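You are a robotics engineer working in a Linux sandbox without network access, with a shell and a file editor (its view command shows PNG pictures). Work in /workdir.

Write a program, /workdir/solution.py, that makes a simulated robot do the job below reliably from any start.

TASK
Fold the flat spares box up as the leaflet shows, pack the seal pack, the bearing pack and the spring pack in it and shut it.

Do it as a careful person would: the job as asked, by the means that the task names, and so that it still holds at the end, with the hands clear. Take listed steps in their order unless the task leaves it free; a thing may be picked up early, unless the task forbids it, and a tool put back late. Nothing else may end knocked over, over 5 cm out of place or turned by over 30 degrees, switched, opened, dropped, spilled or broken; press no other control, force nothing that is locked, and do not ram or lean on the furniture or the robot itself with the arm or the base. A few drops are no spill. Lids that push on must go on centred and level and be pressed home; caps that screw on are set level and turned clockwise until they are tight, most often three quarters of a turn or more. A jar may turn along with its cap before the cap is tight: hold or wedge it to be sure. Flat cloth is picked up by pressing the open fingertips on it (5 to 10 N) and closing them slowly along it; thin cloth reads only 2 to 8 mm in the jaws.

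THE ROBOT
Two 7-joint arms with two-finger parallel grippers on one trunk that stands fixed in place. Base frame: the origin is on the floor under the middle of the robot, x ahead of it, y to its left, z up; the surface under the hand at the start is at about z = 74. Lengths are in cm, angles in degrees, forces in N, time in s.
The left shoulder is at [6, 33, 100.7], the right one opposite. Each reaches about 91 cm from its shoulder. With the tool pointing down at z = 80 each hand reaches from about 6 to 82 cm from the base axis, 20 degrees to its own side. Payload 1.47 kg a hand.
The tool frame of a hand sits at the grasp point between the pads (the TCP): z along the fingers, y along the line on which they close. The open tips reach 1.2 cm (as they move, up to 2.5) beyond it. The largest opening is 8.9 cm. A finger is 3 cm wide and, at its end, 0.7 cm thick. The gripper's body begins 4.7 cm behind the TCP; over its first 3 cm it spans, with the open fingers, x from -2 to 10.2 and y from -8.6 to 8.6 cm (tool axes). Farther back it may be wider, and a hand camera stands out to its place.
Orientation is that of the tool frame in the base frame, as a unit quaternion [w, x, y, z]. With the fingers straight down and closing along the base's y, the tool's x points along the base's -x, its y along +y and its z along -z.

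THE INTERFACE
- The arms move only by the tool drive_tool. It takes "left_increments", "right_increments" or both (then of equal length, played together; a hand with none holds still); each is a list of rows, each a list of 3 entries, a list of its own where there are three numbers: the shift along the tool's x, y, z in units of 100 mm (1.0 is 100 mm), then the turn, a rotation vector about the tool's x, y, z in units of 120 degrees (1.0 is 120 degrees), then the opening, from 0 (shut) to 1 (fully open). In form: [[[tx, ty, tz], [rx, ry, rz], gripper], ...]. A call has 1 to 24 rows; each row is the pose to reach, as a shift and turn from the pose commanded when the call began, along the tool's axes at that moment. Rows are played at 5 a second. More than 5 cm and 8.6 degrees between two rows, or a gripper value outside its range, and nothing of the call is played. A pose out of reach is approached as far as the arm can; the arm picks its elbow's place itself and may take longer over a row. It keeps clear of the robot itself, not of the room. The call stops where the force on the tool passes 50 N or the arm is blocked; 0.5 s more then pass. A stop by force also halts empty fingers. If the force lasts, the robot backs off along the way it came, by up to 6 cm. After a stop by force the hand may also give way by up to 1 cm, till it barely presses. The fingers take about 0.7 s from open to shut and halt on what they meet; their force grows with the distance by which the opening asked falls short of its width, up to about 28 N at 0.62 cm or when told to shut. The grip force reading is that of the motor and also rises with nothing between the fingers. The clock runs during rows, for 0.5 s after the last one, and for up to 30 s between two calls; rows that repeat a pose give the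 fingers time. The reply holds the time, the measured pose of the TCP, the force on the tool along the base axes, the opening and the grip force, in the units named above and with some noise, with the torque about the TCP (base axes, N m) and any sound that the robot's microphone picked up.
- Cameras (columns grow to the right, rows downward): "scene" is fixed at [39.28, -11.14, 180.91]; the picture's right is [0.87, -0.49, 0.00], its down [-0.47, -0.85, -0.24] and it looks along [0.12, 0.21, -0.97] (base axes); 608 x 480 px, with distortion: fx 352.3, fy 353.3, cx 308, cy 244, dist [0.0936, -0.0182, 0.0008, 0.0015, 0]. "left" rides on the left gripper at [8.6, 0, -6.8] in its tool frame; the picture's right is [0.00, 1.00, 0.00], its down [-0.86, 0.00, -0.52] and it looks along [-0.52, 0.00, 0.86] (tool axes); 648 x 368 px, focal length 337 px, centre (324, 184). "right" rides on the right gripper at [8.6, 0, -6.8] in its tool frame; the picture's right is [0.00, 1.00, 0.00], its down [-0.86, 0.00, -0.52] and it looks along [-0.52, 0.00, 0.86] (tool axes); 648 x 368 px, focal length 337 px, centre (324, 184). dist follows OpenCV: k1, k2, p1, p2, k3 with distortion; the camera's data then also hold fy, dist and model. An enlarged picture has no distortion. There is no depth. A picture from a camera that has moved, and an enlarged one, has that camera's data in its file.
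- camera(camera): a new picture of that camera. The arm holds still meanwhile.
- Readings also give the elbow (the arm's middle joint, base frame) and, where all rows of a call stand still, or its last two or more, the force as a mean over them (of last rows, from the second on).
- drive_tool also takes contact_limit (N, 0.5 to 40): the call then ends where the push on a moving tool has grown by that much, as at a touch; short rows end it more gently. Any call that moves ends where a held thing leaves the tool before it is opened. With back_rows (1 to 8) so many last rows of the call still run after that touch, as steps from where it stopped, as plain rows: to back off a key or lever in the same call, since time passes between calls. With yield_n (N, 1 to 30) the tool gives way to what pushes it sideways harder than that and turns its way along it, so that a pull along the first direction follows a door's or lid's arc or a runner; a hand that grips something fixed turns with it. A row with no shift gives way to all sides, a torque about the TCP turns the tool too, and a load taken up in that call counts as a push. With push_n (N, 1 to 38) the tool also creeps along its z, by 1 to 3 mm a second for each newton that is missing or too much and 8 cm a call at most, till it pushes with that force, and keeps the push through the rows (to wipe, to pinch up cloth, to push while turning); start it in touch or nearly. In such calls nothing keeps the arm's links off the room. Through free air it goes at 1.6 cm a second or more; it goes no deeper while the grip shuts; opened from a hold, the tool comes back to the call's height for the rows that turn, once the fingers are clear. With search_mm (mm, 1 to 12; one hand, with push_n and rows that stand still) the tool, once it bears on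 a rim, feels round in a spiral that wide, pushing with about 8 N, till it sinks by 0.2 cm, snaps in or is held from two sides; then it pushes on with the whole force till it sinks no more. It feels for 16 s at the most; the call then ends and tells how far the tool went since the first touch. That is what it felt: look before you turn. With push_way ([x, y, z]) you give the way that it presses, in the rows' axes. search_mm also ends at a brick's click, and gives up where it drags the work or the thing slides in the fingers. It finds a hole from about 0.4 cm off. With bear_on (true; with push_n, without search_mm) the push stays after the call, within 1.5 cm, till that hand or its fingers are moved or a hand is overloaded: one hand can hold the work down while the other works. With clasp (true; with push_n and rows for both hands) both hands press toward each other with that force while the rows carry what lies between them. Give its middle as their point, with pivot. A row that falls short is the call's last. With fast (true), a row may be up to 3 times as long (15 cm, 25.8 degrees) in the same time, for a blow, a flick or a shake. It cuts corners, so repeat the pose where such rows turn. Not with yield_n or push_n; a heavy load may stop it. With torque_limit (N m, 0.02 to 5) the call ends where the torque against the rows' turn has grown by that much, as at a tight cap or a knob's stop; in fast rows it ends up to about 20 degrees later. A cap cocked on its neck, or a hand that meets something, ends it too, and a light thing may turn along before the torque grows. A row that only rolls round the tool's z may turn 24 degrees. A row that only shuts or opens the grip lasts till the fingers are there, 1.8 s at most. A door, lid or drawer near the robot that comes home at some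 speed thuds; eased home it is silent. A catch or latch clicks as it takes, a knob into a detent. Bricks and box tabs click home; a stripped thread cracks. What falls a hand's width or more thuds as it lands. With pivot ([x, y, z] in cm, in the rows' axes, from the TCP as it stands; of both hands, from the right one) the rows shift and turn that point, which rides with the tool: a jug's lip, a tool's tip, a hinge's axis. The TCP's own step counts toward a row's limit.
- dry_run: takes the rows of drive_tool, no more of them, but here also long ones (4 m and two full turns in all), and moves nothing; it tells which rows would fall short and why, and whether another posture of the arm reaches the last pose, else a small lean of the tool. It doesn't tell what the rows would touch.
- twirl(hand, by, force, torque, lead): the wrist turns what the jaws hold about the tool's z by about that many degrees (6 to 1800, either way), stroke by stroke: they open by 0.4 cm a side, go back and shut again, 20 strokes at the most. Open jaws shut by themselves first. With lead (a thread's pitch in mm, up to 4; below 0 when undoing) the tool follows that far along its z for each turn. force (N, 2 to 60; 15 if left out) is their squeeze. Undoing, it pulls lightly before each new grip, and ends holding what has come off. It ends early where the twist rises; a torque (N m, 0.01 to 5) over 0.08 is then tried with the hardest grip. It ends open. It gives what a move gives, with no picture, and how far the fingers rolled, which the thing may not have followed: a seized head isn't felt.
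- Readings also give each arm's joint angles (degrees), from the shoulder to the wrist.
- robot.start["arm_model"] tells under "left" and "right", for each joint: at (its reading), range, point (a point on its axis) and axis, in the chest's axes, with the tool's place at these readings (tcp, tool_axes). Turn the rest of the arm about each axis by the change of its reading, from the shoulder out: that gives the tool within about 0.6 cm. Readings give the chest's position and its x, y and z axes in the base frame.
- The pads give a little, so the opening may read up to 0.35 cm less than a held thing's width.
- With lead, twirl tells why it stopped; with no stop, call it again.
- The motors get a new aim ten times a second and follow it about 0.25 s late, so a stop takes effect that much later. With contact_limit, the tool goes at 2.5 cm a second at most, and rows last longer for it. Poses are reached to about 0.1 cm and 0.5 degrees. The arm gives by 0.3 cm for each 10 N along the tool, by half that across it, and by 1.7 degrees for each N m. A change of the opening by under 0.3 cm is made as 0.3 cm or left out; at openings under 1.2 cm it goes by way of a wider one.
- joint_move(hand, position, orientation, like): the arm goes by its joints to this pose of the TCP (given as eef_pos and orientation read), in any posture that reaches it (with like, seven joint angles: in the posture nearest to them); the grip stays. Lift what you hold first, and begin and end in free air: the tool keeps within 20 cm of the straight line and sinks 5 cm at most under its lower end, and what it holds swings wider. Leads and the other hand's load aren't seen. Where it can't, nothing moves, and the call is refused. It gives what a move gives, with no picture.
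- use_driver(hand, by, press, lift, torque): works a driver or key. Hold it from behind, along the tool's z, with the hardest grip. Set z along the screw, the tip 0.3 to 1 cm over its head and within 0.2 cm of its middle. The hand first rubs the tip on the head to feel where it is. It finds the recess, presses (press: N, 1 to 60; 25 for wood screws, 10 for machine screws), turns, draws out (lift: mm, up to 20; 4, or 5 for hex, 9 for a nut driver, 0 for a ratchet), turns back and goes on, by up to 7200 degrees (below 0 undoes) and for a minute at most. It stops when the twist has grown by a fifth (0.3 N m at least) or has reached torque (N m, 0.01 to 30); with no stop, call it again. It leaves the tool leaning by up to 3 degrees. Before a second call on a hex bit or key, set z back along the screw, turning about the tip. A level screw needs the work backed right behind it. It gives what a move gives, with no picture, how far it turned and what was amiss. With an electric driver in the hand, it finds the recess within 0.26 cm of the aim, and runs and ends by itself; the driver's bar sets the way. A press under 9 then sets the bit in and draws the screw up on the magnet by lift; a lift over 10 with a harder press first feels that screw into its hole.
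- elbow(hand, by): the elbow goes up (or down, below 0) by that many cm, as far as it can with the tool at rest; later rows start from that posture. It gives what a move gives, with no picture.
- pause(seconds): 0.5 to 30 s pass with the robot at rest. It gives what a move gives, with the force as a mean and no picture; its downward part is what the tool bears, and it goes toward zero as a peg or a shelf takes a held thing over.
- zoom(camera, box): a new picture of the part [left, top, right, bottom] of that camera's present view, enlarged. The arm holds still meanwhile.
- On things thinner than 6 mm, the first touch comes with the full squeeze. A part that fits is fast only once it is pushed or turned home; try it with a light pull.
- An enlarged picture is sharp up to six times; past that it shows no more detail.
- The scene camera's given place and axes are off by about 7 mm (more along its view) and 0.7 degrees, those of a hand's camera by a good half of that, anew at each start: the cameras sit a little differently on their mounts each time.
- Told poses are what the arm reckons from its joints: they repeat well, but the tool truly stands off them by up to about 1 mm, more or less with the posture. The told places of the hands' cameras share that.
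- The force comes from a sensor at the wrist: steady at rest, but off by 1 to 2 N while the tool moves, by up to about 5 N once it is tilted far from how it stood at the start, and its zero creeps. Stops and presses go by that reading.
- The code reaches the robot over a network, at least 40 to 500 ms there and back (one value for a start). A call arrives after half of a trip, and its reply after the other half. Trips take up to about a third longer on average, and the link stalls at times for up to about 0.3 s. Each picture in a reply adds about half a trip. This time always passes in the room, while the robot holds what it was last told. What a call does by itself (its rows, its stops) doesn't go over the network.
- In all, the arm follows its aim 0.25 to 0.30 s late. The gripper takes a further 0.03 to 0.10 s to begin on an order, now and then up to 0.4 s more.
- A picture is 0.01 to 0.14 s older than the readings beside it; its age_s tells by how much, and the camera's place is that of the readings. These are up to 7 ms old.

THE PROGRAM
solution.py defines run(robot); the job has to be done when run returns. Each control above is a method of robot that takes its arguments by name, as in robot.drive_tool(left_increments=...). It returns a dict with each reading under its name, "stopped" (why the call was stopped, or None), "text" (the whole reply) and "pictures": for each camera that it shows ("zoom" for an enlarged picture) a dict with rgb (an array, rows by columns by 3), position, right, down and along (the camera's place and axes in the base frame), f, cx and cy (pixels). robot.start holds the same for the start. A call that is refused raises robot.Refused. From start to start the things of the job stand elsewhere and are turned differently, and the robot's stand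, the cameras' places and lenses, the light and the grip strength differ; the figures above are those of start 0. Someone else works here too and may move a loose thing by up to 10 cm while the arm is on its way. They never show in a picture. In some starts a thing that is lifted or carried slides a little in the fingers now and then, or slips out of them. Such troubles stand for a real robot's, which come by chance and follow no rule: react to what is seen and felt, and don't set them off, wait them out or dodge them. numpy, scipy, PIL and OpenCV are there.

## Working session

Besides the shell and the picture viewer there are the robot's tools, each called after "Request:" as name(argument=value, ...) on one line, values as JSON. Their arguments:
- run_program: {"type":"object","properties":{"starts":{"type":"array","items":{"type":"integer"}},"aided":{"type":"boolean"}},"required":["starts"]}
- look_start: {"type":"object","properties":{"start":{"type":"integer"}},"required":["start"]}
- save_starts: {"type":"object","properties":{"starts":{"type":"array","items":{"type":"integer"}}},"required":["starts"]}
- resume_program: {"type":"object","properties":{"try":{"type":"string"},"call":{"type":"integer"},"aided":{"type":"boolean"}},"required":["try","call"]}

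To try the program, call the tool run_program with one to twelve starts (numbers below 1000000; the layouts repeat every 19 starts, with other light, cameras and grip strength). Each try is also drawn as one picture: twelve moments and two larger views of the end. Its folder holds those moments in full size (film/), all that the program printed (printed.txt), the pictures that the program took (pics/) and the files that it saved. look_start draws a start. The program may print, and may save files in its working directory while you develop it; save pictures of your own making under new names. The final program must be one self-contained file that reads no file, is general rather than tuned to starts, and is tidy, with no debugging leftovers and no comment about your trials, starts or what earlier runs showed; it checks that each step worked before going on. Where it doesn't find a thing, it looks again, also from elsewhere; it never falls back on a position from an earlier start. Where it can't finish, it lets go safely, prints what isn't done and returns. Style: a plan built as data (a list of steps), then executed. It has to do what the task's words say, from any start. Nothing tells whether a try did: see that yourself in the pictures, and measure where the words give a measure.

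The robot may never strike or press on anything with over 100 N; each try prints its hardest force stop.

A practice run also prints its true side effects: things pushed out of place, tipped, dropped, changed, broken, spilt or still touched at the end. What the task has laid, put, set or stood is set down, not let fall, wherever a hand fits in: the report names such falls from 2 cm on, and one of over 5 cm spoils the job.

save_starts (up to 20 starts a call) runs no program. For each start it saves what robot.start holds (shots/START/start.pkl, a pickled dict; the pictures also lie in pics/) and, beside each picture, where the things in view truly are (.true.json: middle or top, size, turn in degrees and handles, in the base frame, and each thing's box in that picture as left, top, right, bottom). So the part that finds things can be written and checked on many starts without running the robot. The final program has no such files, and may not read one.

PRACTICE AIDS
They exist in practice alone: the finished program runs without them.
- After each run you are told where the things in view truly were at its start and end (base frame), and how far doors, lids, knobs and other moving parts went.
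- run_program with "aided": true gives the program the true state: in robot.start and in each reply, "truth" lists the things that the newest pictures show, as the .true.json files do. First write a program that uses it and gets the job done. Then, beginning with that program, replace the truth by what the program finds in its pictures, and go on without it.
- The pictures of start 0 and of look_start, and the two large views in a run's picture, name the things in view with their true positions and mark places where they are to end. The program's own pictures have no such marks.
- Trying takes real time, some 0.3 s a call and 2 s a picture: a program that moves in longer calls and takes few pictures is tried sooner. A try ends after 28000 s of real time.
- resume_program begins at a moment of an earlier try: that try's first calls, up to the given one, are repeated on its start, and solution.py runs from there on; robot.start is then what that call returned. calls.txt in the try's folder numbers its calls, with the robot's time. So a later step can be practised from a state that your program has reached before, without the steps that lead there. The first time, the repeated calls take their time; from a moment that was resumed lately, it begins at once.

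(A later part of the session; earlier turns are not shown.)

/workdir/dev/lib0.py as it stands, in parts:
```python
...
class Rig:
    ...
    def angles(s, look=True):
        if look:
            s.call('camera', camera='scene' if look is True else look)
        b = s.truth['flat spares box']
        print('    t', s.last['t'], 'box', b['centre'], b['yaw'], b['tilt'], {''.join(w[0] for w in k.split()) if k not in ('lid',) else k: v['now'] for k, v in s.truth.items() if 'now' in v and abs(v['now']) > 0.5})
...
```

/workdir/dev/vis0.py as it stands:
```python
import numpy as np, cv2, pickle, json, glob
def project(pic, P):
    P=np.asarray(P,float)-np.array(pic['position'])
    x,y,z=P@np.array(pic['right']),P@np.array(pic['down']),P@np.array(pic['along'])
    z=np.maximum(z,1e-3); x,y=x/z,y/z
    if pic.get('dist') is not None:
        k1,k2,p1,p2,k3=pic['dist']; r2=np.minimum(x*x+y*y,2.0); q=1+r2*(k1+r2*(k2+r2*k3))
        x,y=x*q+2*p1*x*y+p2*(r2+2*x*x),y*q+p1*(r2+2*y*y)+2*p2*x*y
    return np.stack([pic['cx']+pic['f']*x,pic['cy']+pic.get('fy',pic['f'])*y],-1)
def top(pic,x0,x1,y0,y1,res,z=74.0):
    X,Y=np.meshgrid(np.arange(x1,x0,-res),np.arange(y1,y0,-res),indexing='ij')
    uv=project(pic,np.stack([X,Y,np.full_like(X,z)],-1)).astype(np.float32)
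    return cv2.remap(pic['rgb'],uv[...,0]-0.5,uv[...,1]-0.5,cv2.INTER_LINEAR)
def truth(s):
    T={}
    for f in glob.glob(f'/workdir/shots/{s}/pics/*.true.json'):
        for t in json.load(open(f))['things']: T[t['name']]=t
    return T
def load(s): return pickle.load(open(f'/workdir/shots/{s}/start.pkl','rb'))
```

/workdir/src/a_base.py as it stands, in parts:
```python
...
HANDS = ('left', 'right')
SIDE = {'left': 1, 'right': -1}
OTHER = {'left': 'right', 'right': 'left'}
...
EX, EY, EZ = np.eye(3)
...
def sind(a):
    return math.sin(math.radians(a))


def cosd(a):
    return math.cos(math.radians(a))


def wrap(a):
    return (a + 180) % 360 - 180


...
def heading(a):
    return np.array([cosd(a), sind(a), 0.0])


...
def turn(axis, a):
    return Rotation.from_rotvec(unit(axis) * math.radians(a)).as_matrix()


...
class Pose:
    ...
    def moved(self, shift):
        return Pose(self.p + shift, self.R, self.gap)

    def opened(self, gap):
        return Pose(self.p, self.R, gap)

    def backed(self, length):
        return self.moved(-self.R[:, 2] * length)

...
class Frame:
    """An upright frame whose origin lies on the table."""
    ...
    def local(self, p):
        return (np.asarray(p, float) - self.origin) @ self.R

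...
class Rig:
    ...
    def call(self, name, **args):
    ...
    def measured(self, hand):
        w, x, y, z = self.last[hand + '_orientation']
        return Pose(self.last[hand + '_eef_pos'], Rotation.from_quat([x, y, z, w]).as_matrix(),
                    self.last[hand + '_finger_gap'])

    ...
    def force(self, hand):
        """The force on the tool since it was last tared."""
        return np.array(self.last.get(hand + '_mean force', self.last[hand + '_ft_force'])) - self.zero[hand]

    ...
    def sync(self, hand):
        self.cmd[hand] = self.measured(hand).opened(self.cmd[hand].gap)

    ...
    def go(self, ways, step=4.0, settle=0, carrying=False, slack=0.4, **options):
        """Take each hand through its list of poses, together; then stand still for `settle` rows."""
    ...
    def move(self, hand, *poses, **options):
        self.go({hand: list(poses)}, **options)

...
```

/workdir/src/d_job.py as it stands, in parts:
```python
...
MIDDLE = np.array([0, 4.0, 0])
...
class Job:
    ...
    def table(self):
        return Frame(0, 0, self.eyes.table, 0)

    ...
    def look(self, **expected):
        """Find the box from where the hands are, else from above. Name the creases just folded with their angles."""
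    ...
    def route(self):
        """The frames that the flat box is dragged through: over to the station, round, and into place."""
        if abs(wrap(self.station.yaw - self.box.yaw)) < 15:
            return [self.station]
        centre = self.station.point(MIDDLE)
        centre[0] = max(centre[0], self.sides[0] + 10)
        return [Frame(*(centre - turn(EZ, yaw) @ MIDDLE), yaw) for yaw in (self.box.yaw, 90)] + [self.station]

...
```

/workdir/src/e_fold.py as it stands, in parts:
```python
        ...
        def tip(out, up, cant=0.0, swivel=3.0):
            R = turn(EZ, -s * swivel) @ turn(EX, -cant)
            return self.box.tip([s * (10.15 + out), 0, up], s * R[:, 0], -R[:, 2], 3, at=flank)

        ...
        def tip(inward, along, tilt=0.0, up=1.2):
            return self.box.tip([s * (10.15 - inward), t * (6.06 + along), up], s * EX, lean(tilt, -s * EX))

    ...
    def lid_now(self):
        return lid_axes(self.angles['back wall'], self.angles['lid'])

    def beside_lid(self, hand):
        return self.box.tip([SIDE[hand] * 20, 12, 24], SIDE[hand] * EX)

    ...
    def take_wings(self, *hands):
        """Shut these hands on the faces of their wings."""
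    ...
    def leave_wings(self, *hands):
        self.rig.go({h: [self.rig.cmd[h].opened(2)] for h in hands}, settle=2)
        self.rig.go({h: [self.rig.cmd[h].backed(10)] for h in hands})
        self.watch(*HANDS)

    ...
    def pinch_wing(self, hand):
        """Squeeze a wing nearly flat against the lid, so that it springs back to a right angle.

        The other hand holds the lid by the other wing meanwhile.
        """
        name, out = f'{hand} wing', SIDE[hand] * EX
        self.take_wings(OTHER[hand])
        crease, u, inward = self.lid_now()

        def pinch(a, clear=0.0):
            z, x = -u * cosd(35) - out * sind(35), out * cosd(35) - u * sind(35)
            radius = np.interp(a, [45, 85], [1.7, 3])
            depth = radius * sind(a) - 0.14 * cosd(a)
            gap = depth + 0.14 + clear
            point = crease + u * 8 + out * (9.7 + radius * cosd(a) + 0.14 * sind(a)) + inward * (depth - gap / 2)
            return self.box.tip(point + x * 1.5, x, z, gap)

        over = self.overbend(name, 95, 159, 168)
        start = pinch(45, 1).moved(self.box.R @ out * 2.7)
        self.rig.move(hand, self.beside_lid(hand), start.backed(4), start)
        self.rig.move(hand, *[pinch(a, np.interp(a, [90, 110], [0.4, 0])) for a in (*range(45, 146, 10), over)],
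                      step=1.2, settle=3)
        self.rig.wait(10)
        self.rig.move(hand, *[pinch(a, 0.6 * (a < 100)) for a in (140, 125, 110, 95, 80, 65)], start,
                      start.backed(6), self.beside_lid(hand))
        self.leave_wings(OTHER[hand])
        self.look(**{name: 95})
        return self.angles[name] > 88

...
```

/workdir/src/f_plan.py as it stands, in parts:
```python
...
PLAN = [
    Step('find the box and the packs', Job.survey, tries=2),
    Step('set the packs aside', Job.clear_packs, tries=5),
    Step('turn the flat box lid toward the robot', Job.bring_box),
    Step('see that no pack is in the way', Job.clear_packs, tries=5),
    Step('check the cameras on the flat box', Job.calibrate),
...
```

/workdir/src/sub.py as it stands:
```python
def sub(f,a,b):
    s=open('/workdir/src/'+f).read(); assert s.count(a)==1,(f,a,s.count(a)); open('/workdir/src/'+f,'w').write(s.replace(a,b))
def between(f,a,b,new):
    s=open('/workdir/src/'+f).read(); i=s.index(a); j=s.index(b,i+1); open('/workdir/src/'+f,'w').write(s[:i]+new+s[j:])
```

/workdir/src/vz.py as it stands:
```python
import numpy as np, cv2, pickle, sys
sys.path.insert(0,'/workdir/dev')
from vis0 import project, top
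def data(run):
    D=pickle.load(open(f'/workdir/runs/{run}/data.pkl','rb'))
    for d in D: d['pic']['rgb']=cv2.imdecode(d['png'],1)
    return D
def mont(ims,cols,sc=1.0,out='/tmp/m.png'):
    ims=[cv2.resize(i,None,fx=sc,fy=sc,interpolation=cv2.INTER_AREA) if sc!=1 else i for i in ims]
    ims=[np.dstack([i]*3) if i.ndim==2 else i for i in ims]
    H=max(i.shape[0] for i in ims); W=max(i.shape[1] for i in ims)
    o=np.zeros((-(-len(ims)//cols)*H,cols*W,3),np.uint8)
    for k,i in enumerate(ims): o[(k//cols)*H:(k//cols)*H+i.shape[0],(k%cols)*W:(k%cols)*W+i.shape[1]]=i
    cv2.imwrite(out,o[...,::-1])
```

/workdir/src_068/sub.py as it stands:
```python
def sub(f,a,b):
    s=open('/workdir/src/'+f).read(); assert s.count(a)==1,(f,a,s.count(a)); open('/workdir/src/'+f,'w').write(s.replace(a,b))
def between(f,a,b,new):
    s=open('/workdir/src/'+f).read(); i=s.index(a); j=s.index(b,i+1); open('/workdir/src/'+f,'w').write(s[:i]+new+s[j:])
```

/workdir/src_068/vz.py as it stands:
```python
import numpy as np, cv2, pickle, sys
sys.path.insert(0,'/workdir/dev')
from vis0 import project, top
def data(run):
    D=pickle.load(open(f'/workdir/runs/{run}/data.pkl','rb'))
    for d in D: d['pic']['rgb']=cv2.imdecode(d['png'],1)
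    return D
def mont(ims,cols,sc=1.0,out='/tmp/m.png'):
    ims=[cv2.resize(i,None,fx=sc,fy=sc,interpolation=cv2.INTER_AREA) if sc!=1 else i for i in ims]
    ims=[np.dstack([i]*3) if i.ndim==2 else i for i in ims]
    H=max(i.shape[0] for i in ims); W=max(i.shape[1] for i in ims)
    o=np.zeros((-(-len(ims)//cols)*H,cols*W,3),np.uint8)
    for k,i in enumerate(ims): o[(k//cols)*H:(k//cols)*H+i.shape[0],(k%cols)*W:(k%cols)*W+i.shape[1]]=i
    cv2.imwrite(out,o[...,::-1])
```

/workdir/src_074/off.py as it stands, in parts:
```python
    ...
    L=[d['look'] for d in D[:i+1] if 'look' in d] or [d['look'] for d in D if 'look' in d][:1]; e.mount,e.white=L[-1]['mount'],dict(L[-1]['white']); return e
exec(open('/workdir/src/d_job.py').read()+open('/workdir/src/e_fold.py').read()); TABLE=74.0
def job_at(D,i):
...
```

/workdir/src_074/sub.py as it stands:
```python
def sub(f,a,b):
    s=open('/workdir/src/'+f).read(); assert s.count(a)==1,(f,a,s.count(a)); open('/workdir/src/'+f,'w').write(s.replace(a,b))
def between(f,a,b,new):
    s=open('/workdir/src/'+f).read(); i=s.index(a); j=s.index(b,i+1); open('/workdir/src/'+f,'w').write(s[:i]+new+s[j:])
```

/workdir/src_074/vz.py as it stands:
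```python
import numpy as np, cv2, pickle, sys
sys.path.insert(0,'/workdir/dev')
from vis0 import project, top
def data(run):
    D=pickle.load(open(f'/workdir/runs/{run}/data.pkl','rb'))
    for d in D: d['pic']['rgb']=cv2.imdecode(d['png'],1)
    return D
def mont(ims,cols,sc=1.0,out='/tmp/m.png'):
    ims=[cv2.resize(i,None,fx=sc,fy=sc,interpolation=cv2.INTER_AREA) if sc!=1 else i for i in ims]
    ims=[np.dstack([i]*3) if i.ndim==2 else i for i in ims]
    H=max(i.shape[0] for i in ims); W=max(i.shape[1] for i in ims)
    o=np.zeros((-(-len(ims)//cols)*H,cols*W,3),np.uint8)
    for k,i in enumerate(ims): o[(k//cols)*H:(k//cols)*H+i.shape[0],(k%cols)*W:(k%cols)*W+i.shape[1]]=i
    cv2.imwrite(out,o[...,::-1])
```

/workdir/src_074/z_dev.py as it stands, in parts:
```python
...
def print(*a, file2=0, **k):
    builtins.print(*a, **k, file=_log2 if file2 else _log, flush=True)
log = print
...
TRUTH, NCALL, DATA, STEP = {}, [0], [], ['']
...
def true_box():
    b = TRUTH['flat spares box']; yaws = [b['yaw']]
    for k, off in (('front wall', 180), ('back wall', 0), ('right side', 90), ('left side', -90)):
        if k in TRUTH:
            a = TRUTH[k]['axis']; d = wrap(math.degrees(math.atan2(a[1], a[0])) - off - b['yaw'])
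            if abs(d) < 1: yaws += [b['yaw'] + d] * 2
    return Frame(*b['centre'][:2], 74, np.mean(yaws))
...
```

```bash
cd /workdir/src; cut -c1-130 ../runs/076_start43/log.txt; cat > /tmp/q.py <<'E'
from vz import *
D=[d for d in data('076_start43') if d['hand']=='left']
print([d['call'] for d in D])
mont([D[i]['pic']['rgb'][100:,130:520] for i in (0,1,2,4,6,8,10,12)],4,0.85)
E
./py /tmp/q.py
```

```text
[248] t=517 fold the left wing in
  T257  l [14.9 13.4  9.7] g2.2 F[-1.  0.  0.] bw 43 lid 17 lw 46 rw 46 box [0.1 0. ] -0
  T260  l [12.1 13.2  9.9] g1.6 F[-0.  0.  0.] bw 43 lid 17 lw 48 rw 48 box [-0.3 -0.4] -2
  T263  l [12.2 13.  10. ] g2.1 F[-0.  0.  0.] bw 43 lid 17 lw 47 rw 49 box [-0.4 -0.5] -3
  T266  l [12.  12.8 10.1] g2.6 F[0. 0. 0.] bw 43 lid 17 lw 47 rw 51 box [-0.6 -0.7] -4
  T269  l [11.6 12.6 10.2] g3.1 F[0. 0. 0.] bw 43 lid 17 lw 47 rw 53 box [-1.  -1.1] -7
  T272  l [11.2 12.4 10.3] g3.5 F[0. 0. 0.] bw 42 lid 17 lw 47 rw 55 box [-1.3 -1.4] -8
  T275  l [10.8 12.4 10.3] g3.5 F[1. 0. 0.] bw 42 lid 17 lw 46 rw 57 box [-1.5 -1.6] -10
  T278  l [10.3 12.2 10.4] g3.1 F[-0.  0.  0.] bw 42 lid 18 lw 46 rw 58 box [-1.6 -1.7] -11
  T281  l [ 9.8 12.3 10.3] g2.9 F[-0.  0.  0.] bw 42 lid 18 lw 46 rw 58 box [-1.6 -1.7] -10
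  T284  l [ 9.3 12.5 10.3] g2.5 F[-0.  0.  0.] bw 42 lid 18 lw 46 rw 58 box [-1.6 -1.7] -11
  T287  l [ 9.1 12.4 10.2] g2.3 F[ 5. -0.  1.] bw 41 lid 19 lw 46 rw 58 box [-1.8 -1.7] -10
  T290  l [ 9.  12.5 10. ] g2.0 F[ 8. -1.  2.] bw 40 lid 20 lw 46 rw 57 box [-2.  -1.6] -10
  T293  l [ 8.9 12.7  9.9] g1.3 F[13. -1.  2.] bw 39 lid 21 lw 46 rw 56 box [-2.  -1.5] -9
  T297  l [ 9.1 12.5 10.1] g2.2 F[ 5. -1.  1.] bw 40 lid 20 lw 46 rw 58 box [-1.9 -1.7] -10
  T300  l [ 9.3 12.4 10.3] g2.6 F[-0.  0.  0.] bw 42 lid 18 lw 46 rw 58 box [-1.7 -1.8] -11
  T303  l [10.  12.3 10.4] g3.0 F[-0.  0.  0.] bw 42 lid 18 lw 46 rw 58 box [-1.6 -1.7] -11
  T306  l [10.8 12.5 10.3] g3.7 F[-0.  0.  0.] bw 42 lid 18 lw 46 rw 57 box [-1.5 -1.6] -10
  T309  l [11.5 12.6 10.2] g3.5 F[0. 0. 1.] bw 42 lid 18 lw 46 rw 54 box [-1.2 -1.2] -7
  T312  l [12.  12.9 10.1] g2.8 F[-0.  0.  0.] bw 42 lid 18 lw 46 rw 51 box [-0.8 -0.8] -5
  T315  l [14.8 13.5  9.7] g2.2 F[-0. -0.  0.] bw 42 lid 17 lw 46 rw 46 box [-0.1 -0.1] -1
  [323] look 0.95/399 at 53.6 -6.4 89 err -0.16 0.03 0.0 | wt 81(+0) iw 98(-0) bw 42(+1) lid 17(-1) ls 90(-1) lw 46(+1) lbe 93(+3)
fold the left wing in: it did not work
[257, 260, 263, 266, 269, 272, 275, 278, 281, 284, 287, 290, 293, 297, 300, 303, 306, 309, 312, 315, 322]
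```

View /tmp/m.png

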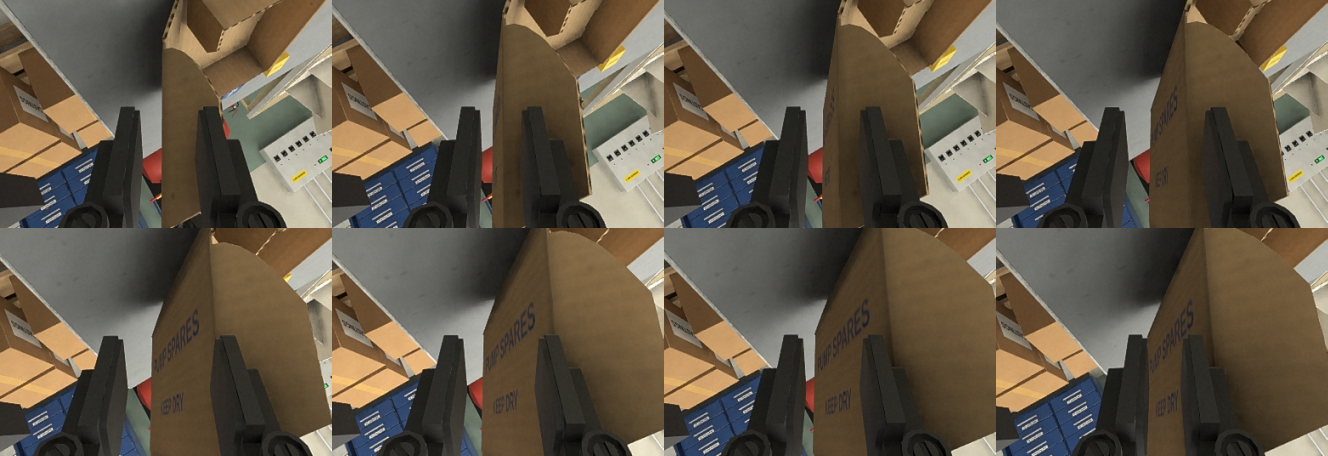

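```bash
cd /workdir/src; cat > x_a.py <<'E'
def probe(self, hand):
    name, out = f'{hand} wing', SIDE[hand] * EX
    for slant, U in ((35, 8), (12, 7)):
        self.take_wings(OTHER[hand])
        crease, u, inward = self.lid_now()
        def at(X, depth, clear=0.6):
            z, x = -u * cosd(slant) - out * sind(slant), out * cosd(slant) - u * sind(slant)
            gap = depth + 0.14 + clear
            return self.box.tip(crease + u * U + out * (9.7 + X) + inward * (depth - gap / 2) + x * 1.5, x, z, gap)
        self.rig.move(hand, self.beside_lid(hand), at(4.2, 2).backed(4))
        for d in (2.1, 2.4, 1.8, 2.7, 1.5, 3.0):
            self.rig.move(hand, at(4.2, d), settle=2, slack=3)
            self.rig.move(hand, at(2.7, d), at(2, d + 0.4), at(1.2, d + 0.7), step=0.8, slack=3)
            self.rig.call('camera', camera='scene'); self.rig.call('camera', camera=hand); t = true_box()
            log(hand, slant, d, 'wing %.0f other %.0f yaw %.0f' % (TRUTH[name]['now'], TRUTH[f'{OTHER[hand]} wing']['now'], wrap(t.yaw - self.box.yaw)), (self.rig.force(hand) @ self.box.R).round(0), np.int32(self.rig.last[hand + '_joint angles']))
            self.rig.move(hand, at(2, d + 0.4), at(2.7, d), at(4.2, d), step=0.8, slack=3)
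        self.rig.move(hand, at(4.2, 2).backed(6), self.beside_lid(hand))
        self.leave_wings(OTHER[hand])
        self.look()
    return True
for i, s in enumerate(PLAN):
    if 'wing in' in s.name: PLAN[i] = s._replace(action=probe, tries=1)
del PLAN[[s.name for s in PLAN].index('fold the flap in'):]
E
./mk 075_start43 "left wing in" x_a.py
```

```text
fold the left wing in call 248
```

Request:
resume_program(try="075_start43", call=248, aided=true)

```text
start 43: the program ran to its end; ended at 701 s after 157 calls; force stops 0; side effects: none; picture: runs/077_start43/film.png
truly, at the start (base frame, cm): flat spares box middle [57.4, -5.0, 74.1], turned 124.0 degrees; seal pack middle [46.1, 15.2, 74.9], turned -5.0 degrees; flat spares box inside top [57.3, -5.1, 74.3], turned 124.0 degrees; bearing pack middle [60.8, -35.2, 74.9], turned -108.0 degrees; spring pack middle [73.5, -37.0, 74.9], turned 8.0 degrees; flat spares box right side middle [50.3, 5.4, 74.1], turned to 0.0 degrees (shut 90.0, open 0.0); flat spares box right back ear middle [43.1, 0.4, 74.1], turned to 0.0 degrees (shut 90.0, open 0.0); flat spares box right front ear middle [57.8, 10.5, 74.1], turned to -0.0 degrees (shut 90.0, open 0.0); flat spares box right lid wing middle [36.6, -5.4, 74.1], turned to 0.0 degrees (shut 90.0, open 0.0); flat spares box back wall middle [50.2, -10.0, 74.1], turned to -0.0 degrees (shut 90.0, open 0.0); flat spares box left lid wing middle [49.6, -24.3, 74.1], turned to 0.0 degrees (shut 90.0, open 0.0); flat spares box front wall middle [64.7, 0.0, 74.1], turned to -0.0 degrees (shut 90.0, open 0.0); flat spares box lid middle [43.3, -14.7, 74.1], turned to -0.0 degrees (shut 90.0, open 0.0); flat spares box left back ear middle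 [57.3, -20.3, 74.1], turned to 0.0 degrees (shut 90.0, open 0.0); flat spares box wall top middle [67.0, 1.6, 74.1], turned to -0.0 degrees (shut 90.0, open 0.0); flat spares box lid flap middle [36.9, -19.1, 74.1], turned to 0.0 degrees (shut 90.0, open 0.0)
truly, at the end (base frame, cm): flat spares box middle [53.6, -7.0, 74.2], turned 88.0 degrees; seal pack middle [46.1, 15.2, 74.9], turned -5.0 degrees; flat spares box inside top [53.4, -7.0, 74.3], turned 88.0 degrees; bearing pack middle [60.8, -35.2, 74.9], turned -108.0 degrees; spring pack middle [73.5, -37.0, 74.9], turned 8.0 degrees; flat spares box right lid wing middle [42.0, 4.3, 83.5], turned to 43.6 degrees (shut 90.0, open 0.0); flat spares box left lid wing middle [41.3, -17.6, 83.5], turned to 46.8 degrees (shut 90.0, open 0.0); flat spares box lid flap middle [36.8, -6.5, 89.4], turned to 1.2 degrees (shut 90.0, open 0.0); flat spares box lid middle [40.7, -6.6, 82.6], turned to 15.2 degrees (shut 90.0, open 0.0); flat spares box left side middle [53.2, -17.1, 76.6], turned to 90.5 degrees (shut 90.0, open 0.0); flat spares box right side middle [53.9, 3.1, 76.6], turned to 90.1 degrees (shut 90.0, open 0.0); flat spares box right back ear middle [47.9, 0.6, 76.5], turned to 93.6 degrees (shut 90.0, open 0.0); flat spares box left back ear middle [47.4, -14.3, 76.5], turned to 93.5 degrees (shut 90.0, open 0.0); flat spares box wall top middle [59.6, -7.2, 79.0], turned to 80.7 degrees (shut 90.0, open 0.0); flat spares box back wall middle [45.4, -6.8, 75.8], turned to 44.3 degrees (shut 90.0, open 0.0); flat spares box inner wall middle [59.3, -7.2, 76.7], turned to 98.3 degrees (shut 90.0, open 0.0)
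truly, parts that move: flat spares box right side turns from 90 (shut) to 0 (open) degrees: 0 at the start, 0 to 90.1 on the way, 90.1 at the end; flat spares box right back ear turns from 90 (shut) to 0 (open) degrees: 0 at the start, 0 to 93.8 on the way, 93.6 at the end; flat spares box right front ear turns from 90 (shut) to 0 (open) degrees: -0 at the start, -0 to -0 on the way, -0 at the end; flat spares box right lid wing turns from 90 (shut) to 0 (open) degrees: 0 at the start, 0 to 74.1 on the way, 43.6 at the end; flat spares box back wall turns from 90 (shut) to 0 (open) degrees: -0 at the start, -0 to 44.6 on the way, 44.3 at the end; flat spares box left lid wing turns from 90 (shut) to 0 (open) degrees: 0 at the start, 0 to 74.5 on the way, 46.8 at the end; flat spares box front wall turns from 90 (shut) to 0 (open) degrees: -0 at the start, -0 to 89.5 on the way, 89.5 at the end; flat spares box lid turns from 90 (shut) to 0 (open) degrees: -0 at the start, -0 to 18 on the way, 15.2 at the end
```

```bash
cd /workdir; cut -c1-150 runs/077_start43/log.txt; grep -h "STOP.*50 N" -B3 runs/075_start27/log.txt runs/075_start45/log.txt | cut -c1-110; grep -B5 -A1 "^71 " runs/075_start27/log2.txt | cut -c1-220;  grep -B5 -A1 "^64 " runs/075_start45/log2.txt | cut -c1-220
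```

```text
[248] t=517 fold the left wing in
left 35 2.1 wing 73 other 46 yaw -0 [1. 0. 0.] [118 -35 -81 165  32 -27  70]
left 35 2.4 wing 74 other 46 yaw 0 [ 2. -1.  1.] [118 -35 -81 164  32 -27  70]
left 35 1.8 wing 67 other 48 yaw -1 [ 2. -0.  0.] [118 -35 -81 165  32 -28  70]
left 35 2.7 wing 46 other 46 yaw -0 [-0. -0.  0.] [119 -35 -81 164  32 -27  70]
left 35 1.5 wing 51 other 51 yaw -4 [ 1. -0.  0.] [119 -35 -81 165  32 -28  70]
left 35 3.0 wing 46 other 46 yaw -0 [-0.  0.  0.] [118 -34 -81 164  32 -26  70]
  [287] look 0.97/406 at 53.5 -6.3 90 err -0.15 -0.01 0.1 | wt 81(+0) iw 98(-0) bw 42(+1) lid 17(-1) ls 90(-1) lw 46(-0) lbe 94(+2) rs 90(-1) rw 46(-1
left 12 2.1 wing 71 other 47 yaw -1 [ 2. -0.  1.] [-17 -13  59 160  -1  -4 133]
left 12 2.4 wing 74 other 46 yaw -0 [ 2. -1.  1.] [-18 -12  60 160  -1  -4 132]
left 12 1.8 wing 54 other 50 yaw -4 [ 1. -0.  0.] [-17 -13  60 160   0  -4 131]
left 12 2.7 wing 74 other 46 yaw -1 [ 2. -1.  1.] [-18 -12  60 160   0  -4 130]
left 12 1.5 wing 50 other 50 yaw -4 [ 0. -1.  0.] [-17 -13  61 161   2  -5 130]
left 12 3.0 wing 46 other 46 yaw -1 [-0. -1.  1.] [-19 -12  61 160   2  -4 128]
  [327] look 0.97/406 at 53.6 -6.6 89 err -0.18 0.02 -0.2 |
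[327] t=610 fold the right wing in
right 35 2.1 wing 71 other 45 yaw 0 [-3. -0.  1.] [ 72 -41 -63 173  34  -7  49]
right 35 2.4 wing 74 other 45 yaw -0 [-3.  0.  2.] [ 72 -41 -63 173  34  -7  49]
right 35 1.8 wing 64 other 47 yaw 1 [-3.  0.  2.] [ 72 -41 -63 173  35  -7  49]
right 35 2.7 wing 74 other 45 yaw -0 [-3.  0.  2.] [ 72 -41 -63 172  35  -7  49]
right 35 1.5 wing 55 other 48 yaw 3 [-3.  0.  2.] [ 72 -42 -63 174  35  -9  48]
right 35 3.0 wing 47 other 45 yaw -0 [-1.  1.  2.] [ 73 -41 -64 172  35  -8  48]
  [366] look 0.97/409 at 53.5 -6.9 89 err -0.16 0.05 -0.1 |
right 12 2.1 wing 73 other 44 yaw -0 [-2.  0.  1.] [ 23 -20   2 174  13  -5 100]
right 12 2.4 wing 74 other 43 yaw -1 [-3.  0.  1.] [ 23 -20   2 173  13  -5 100]
right 12 1.8 wing 68 other 45 yaw 0 [-2.  0.  0.] [ 22 -20   4 174  14  -5 100]
right 12 2.7 wing 47 other 44 yaw -0 [-0.  1.  1.] [ 23 -20   3 173  15  -5  99]
right 12 1.5 wing 52 other 48 yaw 3 [-1.  0.  1.] [ 23 -20   4 174  16  -5  99]
right 12 3.0 wing 47 other 44 yaw -0 [-0.  0.  1.] [ 23 -20   3 173  16  -5  98]
  [405] look 0.97/408 at 53.5 -7.2 88 err -0.19 0.05 -0.1 |
The box is folded, packed and shut.
  [51] look 0.69/353 at 45.9 -11.9 -56 err -0.40 0.16 -0.1 |
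  [59] look 0.79/406 at 45.9 -14.0 -23 err -0.20 0.11 -0.4 |
  [67] look 0.20/100 0.75/385 at 45.4 -14.9 -1 err -0.04 -0.00 -0.1 |
   [71] STOP stopped in row 4 (right hand): the force on the tool passed its limit at 50 N (the readings are f
--
  [44] look 0.60/284 at 46.3 -10.0 -30 err -0.30 -0.80 -0.4 |
  [52] look 0.17/85 0.91/408 at 45.9 -12.9 -6 err -0.34 -0.00 -0.5 |
  [60] look 0.38/193 0.96/466 at 46.4 -13.9 16 err -0.19 0.36 -0.4 |
   [64] STOP stopped in row 8 (right hand): the force on the tool passed its limit at 50 N (the readings are f
64 drive l*[-12.25  15.56   4.83] g0.0/23 F[ 0. -0. -0.] r*[11.99 -6.7   4.85] g0.0/21 F[-0. -0. -0.]
65 drive l*[ 3.99 19.45 27.04] g0.0/22 F[-0. -0. -0.] r*[ -4.   -11.57  27.04] g0.0/20 F[ 0.  0. -0.]
68 drive l*[ 6.79 19.02  2.46] g0.0/23 F[-0. -0. -0.] r*[ -6.77 -11.     2.51] g0.0/20 F[-0.  0.  0.]
69 drive l*[ 6.81 18.98  0.5 ] g0.0/22 F[-0. -0.  0.] r*[ -6.72 -11.02   0.5 ] g0.0/20 F[-0.  0.  0.] contact_limit
70 drive l*[ 6.86 19.04  0.24] g0.0/22 F[-1.  0.  2.] r*[ -6.74 -11.01   0.25] g0.0/22 F[-1.  0.  3.] push_n
71 drive l*[ 5.05 19.87  0.26] g0.0/22 F[-1.  0.  1.] r*[ -4.25 -11.66   0.26] g0.0/20 F[-0.  0.  0.] push_n [ 44  28 -12 115  10  36  67] [ -7   3  17 152  -2  24  89]
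72 drive l*[ 5.09 19.86  0.27] g0.0/22 F[-0. -0.  0.] r [ -4.24 -11.65   0.26] g0.0/22 F[0. 0. 0.]
57 drive l*[-7.25 17.12  4.83] g0.0/21 F[-0. -0.  0.] r*[  9.91 -11.08   4.86] g0.0/21 F[-1. -0.  0.]
58 drive l*[ 8.14 17.68 27.01] g0.0/22 F[ 0.  0. -0.] r*[-8.17 -9.7  27.04] g0.0/21 F[-0. -0. -0.]
61 drive l*[10.91 16.28  2.5 ] g0.0/22 F[ 0.  0. -0.] r*[-10.92  -8.25   2.48] g0.0/21 F[ 0.  0. -0.]
62 drive l*[10.96 16.28  0.56] g0.0/21 F[-0.  0. -0.] r*[-10.92  -8.3    0.57] g0.0/22 F[-0. -0. -0.] contact_limit
63 drive l*[10.99 16.3   0.27] g0.0/19 F[-0.  0.  2.] r*[-10.89  -8.3    0.26] g0.0/20 F[-2.  0.  4.] push_n
64 drive l*[ 6.69 19.28  0.28] g0.0/20 F[-1.  1.  2.] r*[ -4.7  -11.76   0.27] g0.0/21 F[0. 0. 0.] push_n [ 42  23 -10 123   7  33  84] [-49  18  55 142 -30  30  95]
65 drive l*[ 6.75 19.19  0.29] g0.0/20 F[-0.  0.  0.] r [ -4.71 -11.75   0.27] g0.0/20 F[-0.  0.  0.]
```

```bash
cd /workdir/src; python3 - <<'E'
from sub import *
sub('e_fold.py',"radius = np.interp(a, [45, 85], [1.7, 3])","radius = np.interp(a, [45, 85], [3.35, 3])")
sub('e_fold.py',"""        start = pinch(45, 1).moved(self.box.R @ out * 2.7)
""","""        now = min(self.angles[name], 60)
        start = pinch(now, 1).moved(self.box.R @ out * 1.7)
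""")
sub('e_fold.py',"""[pinch(a, np.interp(a, [90, 110], [0.4, 0])) for a in (*range(45, 146, 10), over)],
                      step=1.2, settle=3)""","""[pinch(a, np.interp(a, [90, 110], [0.5, 0])) for a in (*np.linspace(now, 145, 11), over)],
                      step=0.9, settle=3)""")
sub('e_fold.py',"""        The other hand holds the lid by the other wing meanwhile.
""","""        The other hand holds the lid by the other wing meanwhile. The flank of a finger has to meet the wing's
        cut edge first: on its sloping face it would slide and turn the whole box.
""")
E
cat > x_a.py <<'E'
def probe(self):
    self.box = Frame(46.4, -13.9, 74, 16); rig = self.rig
    for h in HANDS: rig.cmd[h] = rig.measured(h).opened(0)
    goal = self.route()[1]; middle = self.box.point(MIDDLE); shift = (goal.point(MIDDLE) - middle) * 1.05; spin = 50
    arms = {h: (rig.tip(h) - middle) * [1, 1, 0] for h in HANDS}; heights = {h: rig.tip(h)[2] - 74 for h in HANDS}
    def tip(hand, t, height):
        point = middle + shift * t + turn(EZ, spin * t) @ arms[hand]
        return self.table.tip([*point[:2], height], heading(60 * SIDE[hand] + spin * (t - 0.5)))
    T = np.linspace(0, 1, 15)[1:]
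    for part in (T[:4], T[4:6], T[6:7], T[7:8], T[8:9], T[9:10], T[10:12], T[12:]):
        try: rig.go({h: [tip(h, t, rig.tip(h)[2] - 74) for t in part] for h in HANDS}, push_n=4)
        except Trouble as e: log(rig.last['text'])
        for h in HANDS: rig.sync(h)
        r = rig.last
        log(*[(rig.tip(h).round(2), rig.force(h).round(0), np.round(r[h + '_torque'], 1), np.int32(r[h + '_joint angles'])) for h in HANDS[1:]], r['right_elbow'])
        rig.call('camera', camera='right'); rig.call('camera', camera='scene'); t = true_box(); log('    box', t.origin, round(t.yaw), [t.local(rig.tip(h)) for h in HANDS])
    return True
for i, s in enumerate(PLAN):
    if 'turn the flat' in s.name: PLAN[i] = s._replace(action=probe, tries=1); del PLAN[i + 1:]; break
E
./mk 075_start45 "turn the flat" x_a.py; grep -A12 "turn the flat" ../runs/075_start45/log.txt | cut -c1-100 | head -14;  grep -B4 -A4 "50 N" ../runs/068_start26/log.txt | cut -c1-130|head
```

```text
turn the flat box lid toward the robot call 36
[36] t=70 turn the flat box lid toward the robot
  [44] look 0.60/284 at 46.3 -10.0 -30 err -0.30 -0.80 -0.4 |
  [52] look 0.17/85 0.91/408 at 45.9 -12.9 -6 err -0.34 -0.00 -0.5 |
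  [60] look 0.38/193 0.96/466 at 46.4 -13.9 16 err -0.19 0.36 -0.4 |
   [64] STOP stopped in row 8 (right hand): the force on the tool passed its limit at 50 N (the read
turn the flat box lid toward the robot: stopped in row 8 (right hand): the force on the tool passed 
  [74] look 0.90/435 at 46.3 -13.5 26 err -0.20 0.40 -1.1 |
  [82] look 0.11/57 0.92/473 at 47.0 -13.5 47 err -0.20 0.31 -0.4 |
  [90] look 0.87/394 at 49.6 -11.4 79 err -0.08 0.32 -0.5 |
  [98] look 0.86/361 at 51.1 -10.2 90 err 0.04 0.35 -0.6 |
[98] t=183 see that no pack is in the way
  [104] look 0.72/349 at 51.2 -10.3 90 err -0.12 0.28 -0.2 |
[104] t=189 check the cameras on the flat box
  [107] look 0.68/260 at 51.1 -10.4 90 err -0.23 0.39 -0.2 |
  [43] look 0.30/152 0.96/427 at 46.9 -7.7 330 err 0.45 -0.49 -0.1 |
  [51] look 0.91/461 at 46.1 -12.6 331 err 0.46 -0.31 0.0 |
  [59] look 0.14/66 0.92/457 at 44.7 -14.5 712 err 0.22 -0.43 0.3 |
  [67] look 0.12/62 0.89/435 at 43.8 -15.1 1089 err 0.13 -0.48 0.3 |
   [71] STOP stopped in row 3 (right hand): the force on the tool passed its limit at 50 N (the readings are from after the stop);
turn the flat box lid toward the robot: stopped in row 3 (right hand): the force on the tool passed its limit at 50 N (the reading
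  [81] look 0.95/387 at 43.1 -14.3 1090 err -0.62 0.17 -0.1 |
  [90] look 0.99/522 at 48.2 -14.6 1090 err 0.10 -0.45 -0.2 |
  [98] look 0.18/97 0.97/517 at 47.9 -14.2 1470 err -0.18 -0.48 -0.1 |
  [106] look 0.14/71 0.92/468 at 47.8 -13.5 1853 err -0.46 -0.43 -0.2 |
```

Request:
resume_program(try="075_start45", call=63, aided=true)

```text
start 45: the program ran to its end; ended at 149 s after 30 calls; force stops 0; side effects: none; picture: runs/078_start45/film.png
truly, at the start (base frame, cm): flat spares box middle [47.3, 8.9, 74.1], turned -32.0 degrees; seal pack middle [47.8, 41.2, 74.9], turned -107.0 degrees; flat spares box inside top [47.4, 9.1, 74.3], turned -32.0 degrees; bearing pack middle [38.6, -17.7, 74.9], turned 56.0 degrees; spring pack middle [56.4, -21.1, 74.9], turned -33.0 degrees; flat spares box left back ear middle [41.3, 23.0, 74.1], turned to 0.0 degrees (shut 90.0, open 0.0); flat spares box inner wall middle [39.8, -3.2, 74.1], turned to -0.0 degrees (shut 90.0, open 0.0); flat spares box right front ear middle [53.2, -5.3, 74.1], turned to -0.0 degrees (shut 90.0, open 0.0); flat spares box wall top middle [41.2, -0.9, 74.1], turned to -0.0 degrees (shut 90.0, open 0.0); flat spares box left side middle [36.6, 15.6, 74.1], turned to 0.0 degrees (shut 90.0, open 0.0); flat spares box front wall middle [42.6, 1.5, 74.1], turned to -0.0 degrees (shut 90.0, open 0.0); flat spares box left lid wing middle [46.8, 29.8, 74.1], turned to 0.0 degrees (shut 90.0, open 0.0); flat spares box back wall middle [52.0, 16.4, 74.1], turned to -0.0 degrees (shut 90.0, open 0.0); flat spares box lid middle [56.4, 23.5, 74.1], turned to -0.0 degrees (shut 90.0, open 0.0); flat spares box left front ear middle [31.9, 7.9, 74.1], turned to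 -0.0 degrees (shut 90.0, open 0.0); flat spares box right side middle [58.0, 2.3, 74.1], turned to 0.0 degrees (shut 90.0, open 0.0)
truly, at the end (base frame, cm): flat spares box middle [47.8, -14.1, 74.2], turned 41.0 degrees; seal pack middle [47.8, 41.2, 74.9], turned -107.0 degrees; flat spares box inside top [47.7, -13.9, 74.3], turned 41.0 degrees; bearing pack middle [36.6, -36.4, 74.9], turned 56.0 degrees; spring pack middle [62.1, -35.8, 74.9], turned -33.0 degrees; flat spares box wall top middle [55.4, -22.8, 74.1], turned to -0.0 degrees (shut 90.0, open 0.0); flat spares box inner wall middle [57.1, -24.8, 74.1], turned to 0.0 degrees (shut 90.0, open 0.0); flat spares box front wall middle [53.6, -20.7, 74.2], turned to -0.0 degrees (shut 90.0, open 0.0); flat spares box right lid wing middle [45.0, 6.6, 74.2], turned to 0.0 degrees (shut 90.0, open 0.0); flat spares box lid middle [36.5, -1.2, 74.1], turned to 0.0 degrees (shut 90.0, open 0.0); flat spares box lid flap middle [31.4, 4.8, 74.2], turned to 0.1 degrees (shut 90.0, open 0.0); flat spares box left front ear middle [44.2, -29.1, 74.2], turned to 0.0 degrees (shut 90.0, open 0.0); flat spares box right back ear middle [51.5, 0.8, 74.2], turned to 0.0 degrees (shut 90.0, open 0.0); flat spares box back wall middle [42.0, -7.4, 74.2], turned to -0.0 degrees (shut 90.0, open 0.0); flat spares box right front ear middle [63.2, -12.6, 74.2], turned to 0.0 degrees (shut 90.0, open 0.0); flat spares box left side middle [38.3, -22.3, 74.2], turned to 0.0 degrees (shut 90.0, open 0.0)
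truly, parts that move: flat spares box left back ear turns from 90 (shut) to 0 (open) degrees: 0 at the start, 0 to 0 on the way, 0 at the end; flat spares box inner wall turns from 90 (shut) to 0 (open) degrees: -0 at the start, -0 to -0 on the way, 0 at the end; flat spares box right front ear turns from 90 (shut) to 0 (open) degrees: -0 at the start, -0 to -0 on the way, 0 at the end; flat spares box wall top turns from 90 (shut) to 0 (open) degrees: -0 at the start, -0 to 0.1 on the way, -0 at the end; flat spares box left side turns from 90 (shut) to 0 (open) degrees: 0 at the start, 0 to 0 on the way, 0 at the end; flat spares box front wall turns from 90 (shut) to 0 (open) degrees: -0 at the start, -0 to -0 on the way, -0 at the end; flat spares box left lid wing turns from 90 (shut) to 0 (open) degrees: 0 at the start, 0 to 0 on the way, 0 at the end; flat spares box back wall turns from 90 (shut) to 0 (open) degrees: -0 at the start, -0 to -0 on the way, -0 at the end
```

```bash
cd /workdir; cut -c1-230 runs/078_start45/log.txt
```

```text
[36] t=122 turn the flat box lid toward the robot
(array([ 42.87, -26.21,  74.25]), array([-2.,  0.,  4.]), array([-0., -0.,  0.]), array([-51,  13,  58, 147, -25,  27,  99], dtype=int32)) [15.4, -37.7, 128.5]
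    box [ 46.8 -13.9  74. ] 23 [array([ 9.98, 17.52,  0.28]), array([-8.43, -9.8 ,  0.25])]
(array([ 45.22, -26.47,  74.26]), array([-1.,  0.,  1.]), array([ 0. , -0.1,  0. ]), array([-49,  18,  55, 142, -30,  30,  95], dtype=int32)) [17.09, -39.19, 127.6]
    box [ 46.8 -13.8  74. ] 26 [array([ 9.46, 17.86,  0.3 ]), array([ -6.99, -10.69,   0.26])]
(array([ 46.42, -26.5 ,  74.26]), array([-3., -0.,  6.]), array([0.1, 0.1, 0.1]), array([-47,  20,  53, 140, -32,  31,  93], dtype=int32)) [17.89, -39.7, 127.08]
    box [ 46.9 -13.8  74. ] 28 [array([ 9.14, 18.02,  0.26]), array([ -6.4 , -10.98,   0.26])]
(array([ 47.56, -26.53,  74.26]), array([-2., -0.,  3.]), array([-0.,  0.,  0.]), array([-46,  22,  53, 137, -33,  33,  89], dtype=int32)) [18.82, -40.5, 126.51]
    box [ 47.1 -13.8  74. ] 30 [array([ 8.74, 18.22,  0.29]), array([ -5.95, -11.27,   0.26])]
(array([ 48.79, -26.35,  74.26]), array([-2.,  0.,  4.]), array([0., 0., 0.]), array([-44,  24,  51, 134, -35,  34,  87], dtype=int32)) [19.6, -40.71, 125.99]
    box [ 47.2 -13.7  74. ] 32 [array([ 8.7 , 18.25,  0.28]), array([ -5.34, -11.57,   0.26])]
(array([ 50.08, -26.2 ,  74.26]), array([-1.,  0.,  3.]), array([-0.,  0.,  0.]), array([-43,  26,  51, 132, -36,  35,  84], dtype=int32)) [20.5, -41.19, 125.4]
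    box [ 47.3 -13.8  74. ] 34 [array([ 8.44, 18.42,  0.31]), array([ -4.63, -11.83,   0.26])]
(array([ 52.23, -25.7 ,  74.25]), array([-2., -1.,  3.]), array([-0.,  0.,  0.]), array([-41,  30,  50, 126, -38,  39,  78], dtype=int32)) [22.09, -41.8, 124.1]
    box [ 47.6 -13.9  74. ] 38 [array([ 7.79, 18.78,  0.3 ]), array([ -3.55, -12.16,   0.25])]
(array([ 54.56, -24.96,  74.25]), array([-2., -0.,  4.]), array([-0.,  0.,  0.]), array([-38,  34,  49, 121, -40,  42,  72], dtype=int32)) [23.68, -42.1, 122.79]
    box [ 47.8 -14.1  74. ] 41 [array([ 7.2 , 18.99,  0.27]), array([ -2.09, -12.63,   0.25])]
The box is folded, packed and shut.
```

```bash
cd /workdir; head -16 runs/075_start39/log.txt | cut -c1-140; grep -B3 -A1 "^22 " runs/075_start39/log2.txt | cut -c1-200; echo; grep -B3 -A2 "^39 " runs/075_start41/log2.txt | cut -c1-200; echo; sed -n '/J fold the front wall up/,/J roll/p' runs/075_start43/log2.txt | cut -c1-130 | sed 's/l [^r]*r/r/' | head -22; sed -n '/fold the front wall up/,/roll the/p' runs/075_start43/log.txt | cut -c1-150; for d in runs/075*; do echo -n "${d: -2}: "; sed -n '/turn the flat/,/see that/p' $d/log.txt | grep look | sed 's/.* at \([^ ]*\) \([^ ]*\) \([^ ]*\) .*/\3/' | tr '\n' ' '; echo; done
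```

```text
[0] t=0 find the box and the packs
  [8] look 0.81/469 at 51.5 -20.9 -93 err -0.47 0.23 -0.0 |
[8] t=11 set the packs aside
   [22] STOP stopped in row 3 (left hand): the force on the tool changed by as much as was asked; the commanded pose now lies on the row's l
set the packs aside: stopped in row 3 (left hand): the force on the tool changed by as much as was asked; the commanded pose now lies on the
  [28] look 0.73/294 at 51.9 -21.7 -93 err 0.27 0.57 -0.4 |
  [60] look 0.82/467 at 51.5 -21.0 -93 err -0.46 0.22 -0.0 |
[60] t=112 turn the flat box lid toward the robot
  [68] look 0.60/273 at 45.6 -11.7 -93 err -0.49 0.10 0.4 |
  [76] look 0.76/406 at 43.6 -7.7 -126 err -0.27 -0.18 0.5 |
  [84] look 0.79/405 at 44.6 -6.3 -158 err -0.38 0.54 0.0 |
  [92] look 0.16/87 0.79/405 at 44.3 -4.0 179 err -0.28 -0.55 -0.2 |
  [100] look 0.09/47 0.72/372 at 45.2 -4.9 158 err -0.48 -0.53 -1.2 |
  [108] look 0.15/75 0.69/370 at 48.3 -6.7 132 err -0.60 -0.32 -0.5 |
  [116] look 0.75/329 at 50.5 -8.5 101 err -0.50 -0.46 -0.4 |
  [124] look 0.70/300 at 51.3 -9.8 89 err -0.43 -0.52 -0.7 |
18 drive l [-63.06   1.27  33.94] g8.9/0 F[-0.  0.  0.] r*[15.25 -2.9  28.04] g0.0/22 F[0. 0. 0.]
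19 drive l*[-35.04  -4.92   8.8 ] g7.2/0 F[-0.  1. -0.] r [15.26 -2.85 28.06] g0.0/23 F[ 0. -0. -0.]
21 drive l*[-35.36  -6.02   3.33] g7.2/0 F[-0.  0.  0.] r [15.27 -2.86 28.06] g0.0/22 F[0. 0. 0.]
22 drive l*[-35.38  -6.     1.69] g7.2/0 F[-1.  1.  2.] r [15.27 -2.86 28.06] g0.0/23 F[ 0. -0.  0.] contact_limit [ 16  16   6 132  -3  31 -13] [ -7 -11   3 116   0  75  85]
23 drive l*[-35.37  -6.     2.1 ] g8.4/0 F[-0.  1.  0.] r [15.26 -2.85 28.06] g0.0/23 F[ 0. -0.  0.]

36 drive l [-20.04  35.66  27.96] g0.0/22 F[ 0. -0.  0.] r*[ -2.35 -35.62   0.86] g7.4/0 F[0. 0. 0.] contact_limit
37 drive l [-20.04  35.67  27.96] g0.0/21 F[ 0. -0.  0.] r*[ -2.36 -35.6    0.37] g4.8/18 F[-0.  0.  2.]
38 drive l [-20.03  35.65  27.96] g0.0/21 F[ 0. -0. -0.] r*[ -2.36 -36.73   1.29] g4.8/17 F[ 0. -0. -1.]
39 drive l [-20.04  35.66  27.96] g0.0/21 F[ 0. -0.  0.] r*[ -2.34 -36.74   0.36] g4.8/18 F[ 0.  0. -0.] contact_limit [  9 -11 -12 116  -2  74  87] [ -9  16   1 134  -1  29  24]
40 drive l [-20.04  35.66  27.96] g0.0/21 F[ 0. -0.  0.] r*[ -2.35 -36.74   0.48] g5.6/0 F[-0.  0. -0.]
41 drive l [-20.04  35.66  27.96] g0.0/21 F[ 0. -0.  0.] r*[ -2.29 -36.74   8.5 ] g5.6/0 F[-0.  0.  0.]

J fold the front walrray([ 48.,  38., -10., 100.,  31.,  34., 108.]), array([ 35.,  38.,   5., 102.,  16.,  32., 117.])) (a
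157 drive l*[1.84 0.05 7.13] g0.0/22 F[0. 0. 0.] r [-13.9    5.4   21.97] g0.0/23 F[-0. -0. -0.]
158 drive l*[14.01  4.52 21.99] g0.0/22 F[-0.  0.  0.] r [-13.89   5.41  21.97] g0.0/23 F[ 1. -0. -0.]
159 drive l*[1.29 3.14 6.93] g0.0/22 F[-0.  0. -0.] r [-13.9    5.4   21.98] g0.0/23 F[-0. -0. -0.]
160 drive l*[1.3  3.13 1.1 ] g0.0/22 F[ 0. -0.  0.] r [-13.9    5.41  21.98] g0.0/23 F[-0. -0.  0.] contact_limit
161 drive l*[1.25 3.08 0.69] g0.0/22 F[ 5.  6. 21.] r [-13.92   5.45  22.04] g0.0/22 F[-0. -0. -0.] push_n
164 drive r*[ -0.31 -15.23   7.28] g4.0/0 F[ 0. -0. -0.]
165 drive r*[ -0.3  -15.26   1.05] g3.9/0 F[ 0. -0. -0.]
166 drive r*[ -0.27 -15.23   0.39] g3.9/0 F[0. 0. 0.] contact_limit
167 drive r*[ -0.26 -15.42   0.12] g4.0/0 F[ 0. -0.  4.] push_n
168 drive r*[ -0.47 -14.59   0.17] g4.2/6 F[  2. -12.   1.]
169 drive r*[ -0.14 -12.99   1.72] g4.0/0 F[-0. -0.  1.] push_n
170 drive r*[ -0.15 -12.94   1.84] g5.1/0 F[-0. -0.  1.]
171 drive r*[ -1.04 -13.18   8.72] g5.1/0 F[-0. -0.  0.]
172 drive r*[ -1.11 -13.15  21.9 ] g5.1/0 F[-0. -0.  0.]
173 drive l*[1.02 2.9  0.72] g0.0/22 F[ 4.  5. 26.] r [ -1.08 -13.15  21.93] g5.2/0 F[-0. -0.  1.]
174 drive l*[2.22 3.72 5.76] g0.0/22 F[ 0. -0. -0.] r [ -1.09 -13.2   21.89] g5.1/0 F[ 0. -0.  1.]
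175 drive l*[ 2.07  3.63 21.94] g0.0/22 F[ 0. -0.  0.] r [ -1.09 -13.19  21.89] g5.1/0 F[0. 0. 1.]
176 drive l*[13.97  4.46 22.06] g0.0/22 F[ 0. -0.  0.] r*[-13.89   5.49  22.03] g0.0/21 F[0. 1. 0.]
179 drive l*[1.19 3.08 7.  ] g0.0/22 F[ 0. -0. -0.] r [-14.01   5.37  22.03] g0.0/21 F[0. 0. 1.]
180 drive l*[1.24 3.01 1.22] g0.0/22 F[-0.  0.  0.] r [-14.     5.37  22.02] g0.0/21 F[0. 0. 1.] contact_limit
181 drive l*[1.15 3.04 0.68] g0.0/22 F[ 5.  6. 20.] r [-14.01   5.42  22.06] g0.0/21 F[0. 0. 0.] push_n
[156] t=323 fold the front wall up
  [163] look 0.96/188 at 52.2 -10.3 92 err -0.17 0.06 0.2 |
fold the front wall up: the pad lost the edge
  [178] look 0.89/307 at 52.1 -10.1 92 err -0.23 0.07 -0.2 | fw 0(-0)
  [183] look 0.97/181 at 52.2 -10.2 92 err -0.16 -0.01 -0.1 |
  [196] look 0.94/181 at 52.3 -10.3 92 err -0.06 0.02 -0.0 | fw 46(-2) wt 1(+1) ls 84(+6) lfe 81(-4) rs 84(-1) rfe 82(+4)
[196] t=400 roll the inner wall over the ears
27: -87 -56 -23 -1 2 19 46 67 82 89 
39: -93 -126 -158 179 158 132 101 89 
40: 173 174 151 121 94 90 
41: -13 5 27 56 85 90 
43: 126 95 90 
44: 153 153 125 96 90 
45: -30 -6 16 26 47 79 90 
48: -118 -117 -149 -172 167 147 117 93 90 
53: -141 -166 170 144 115 92 
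56: -157 180 159 130 100 90 
```

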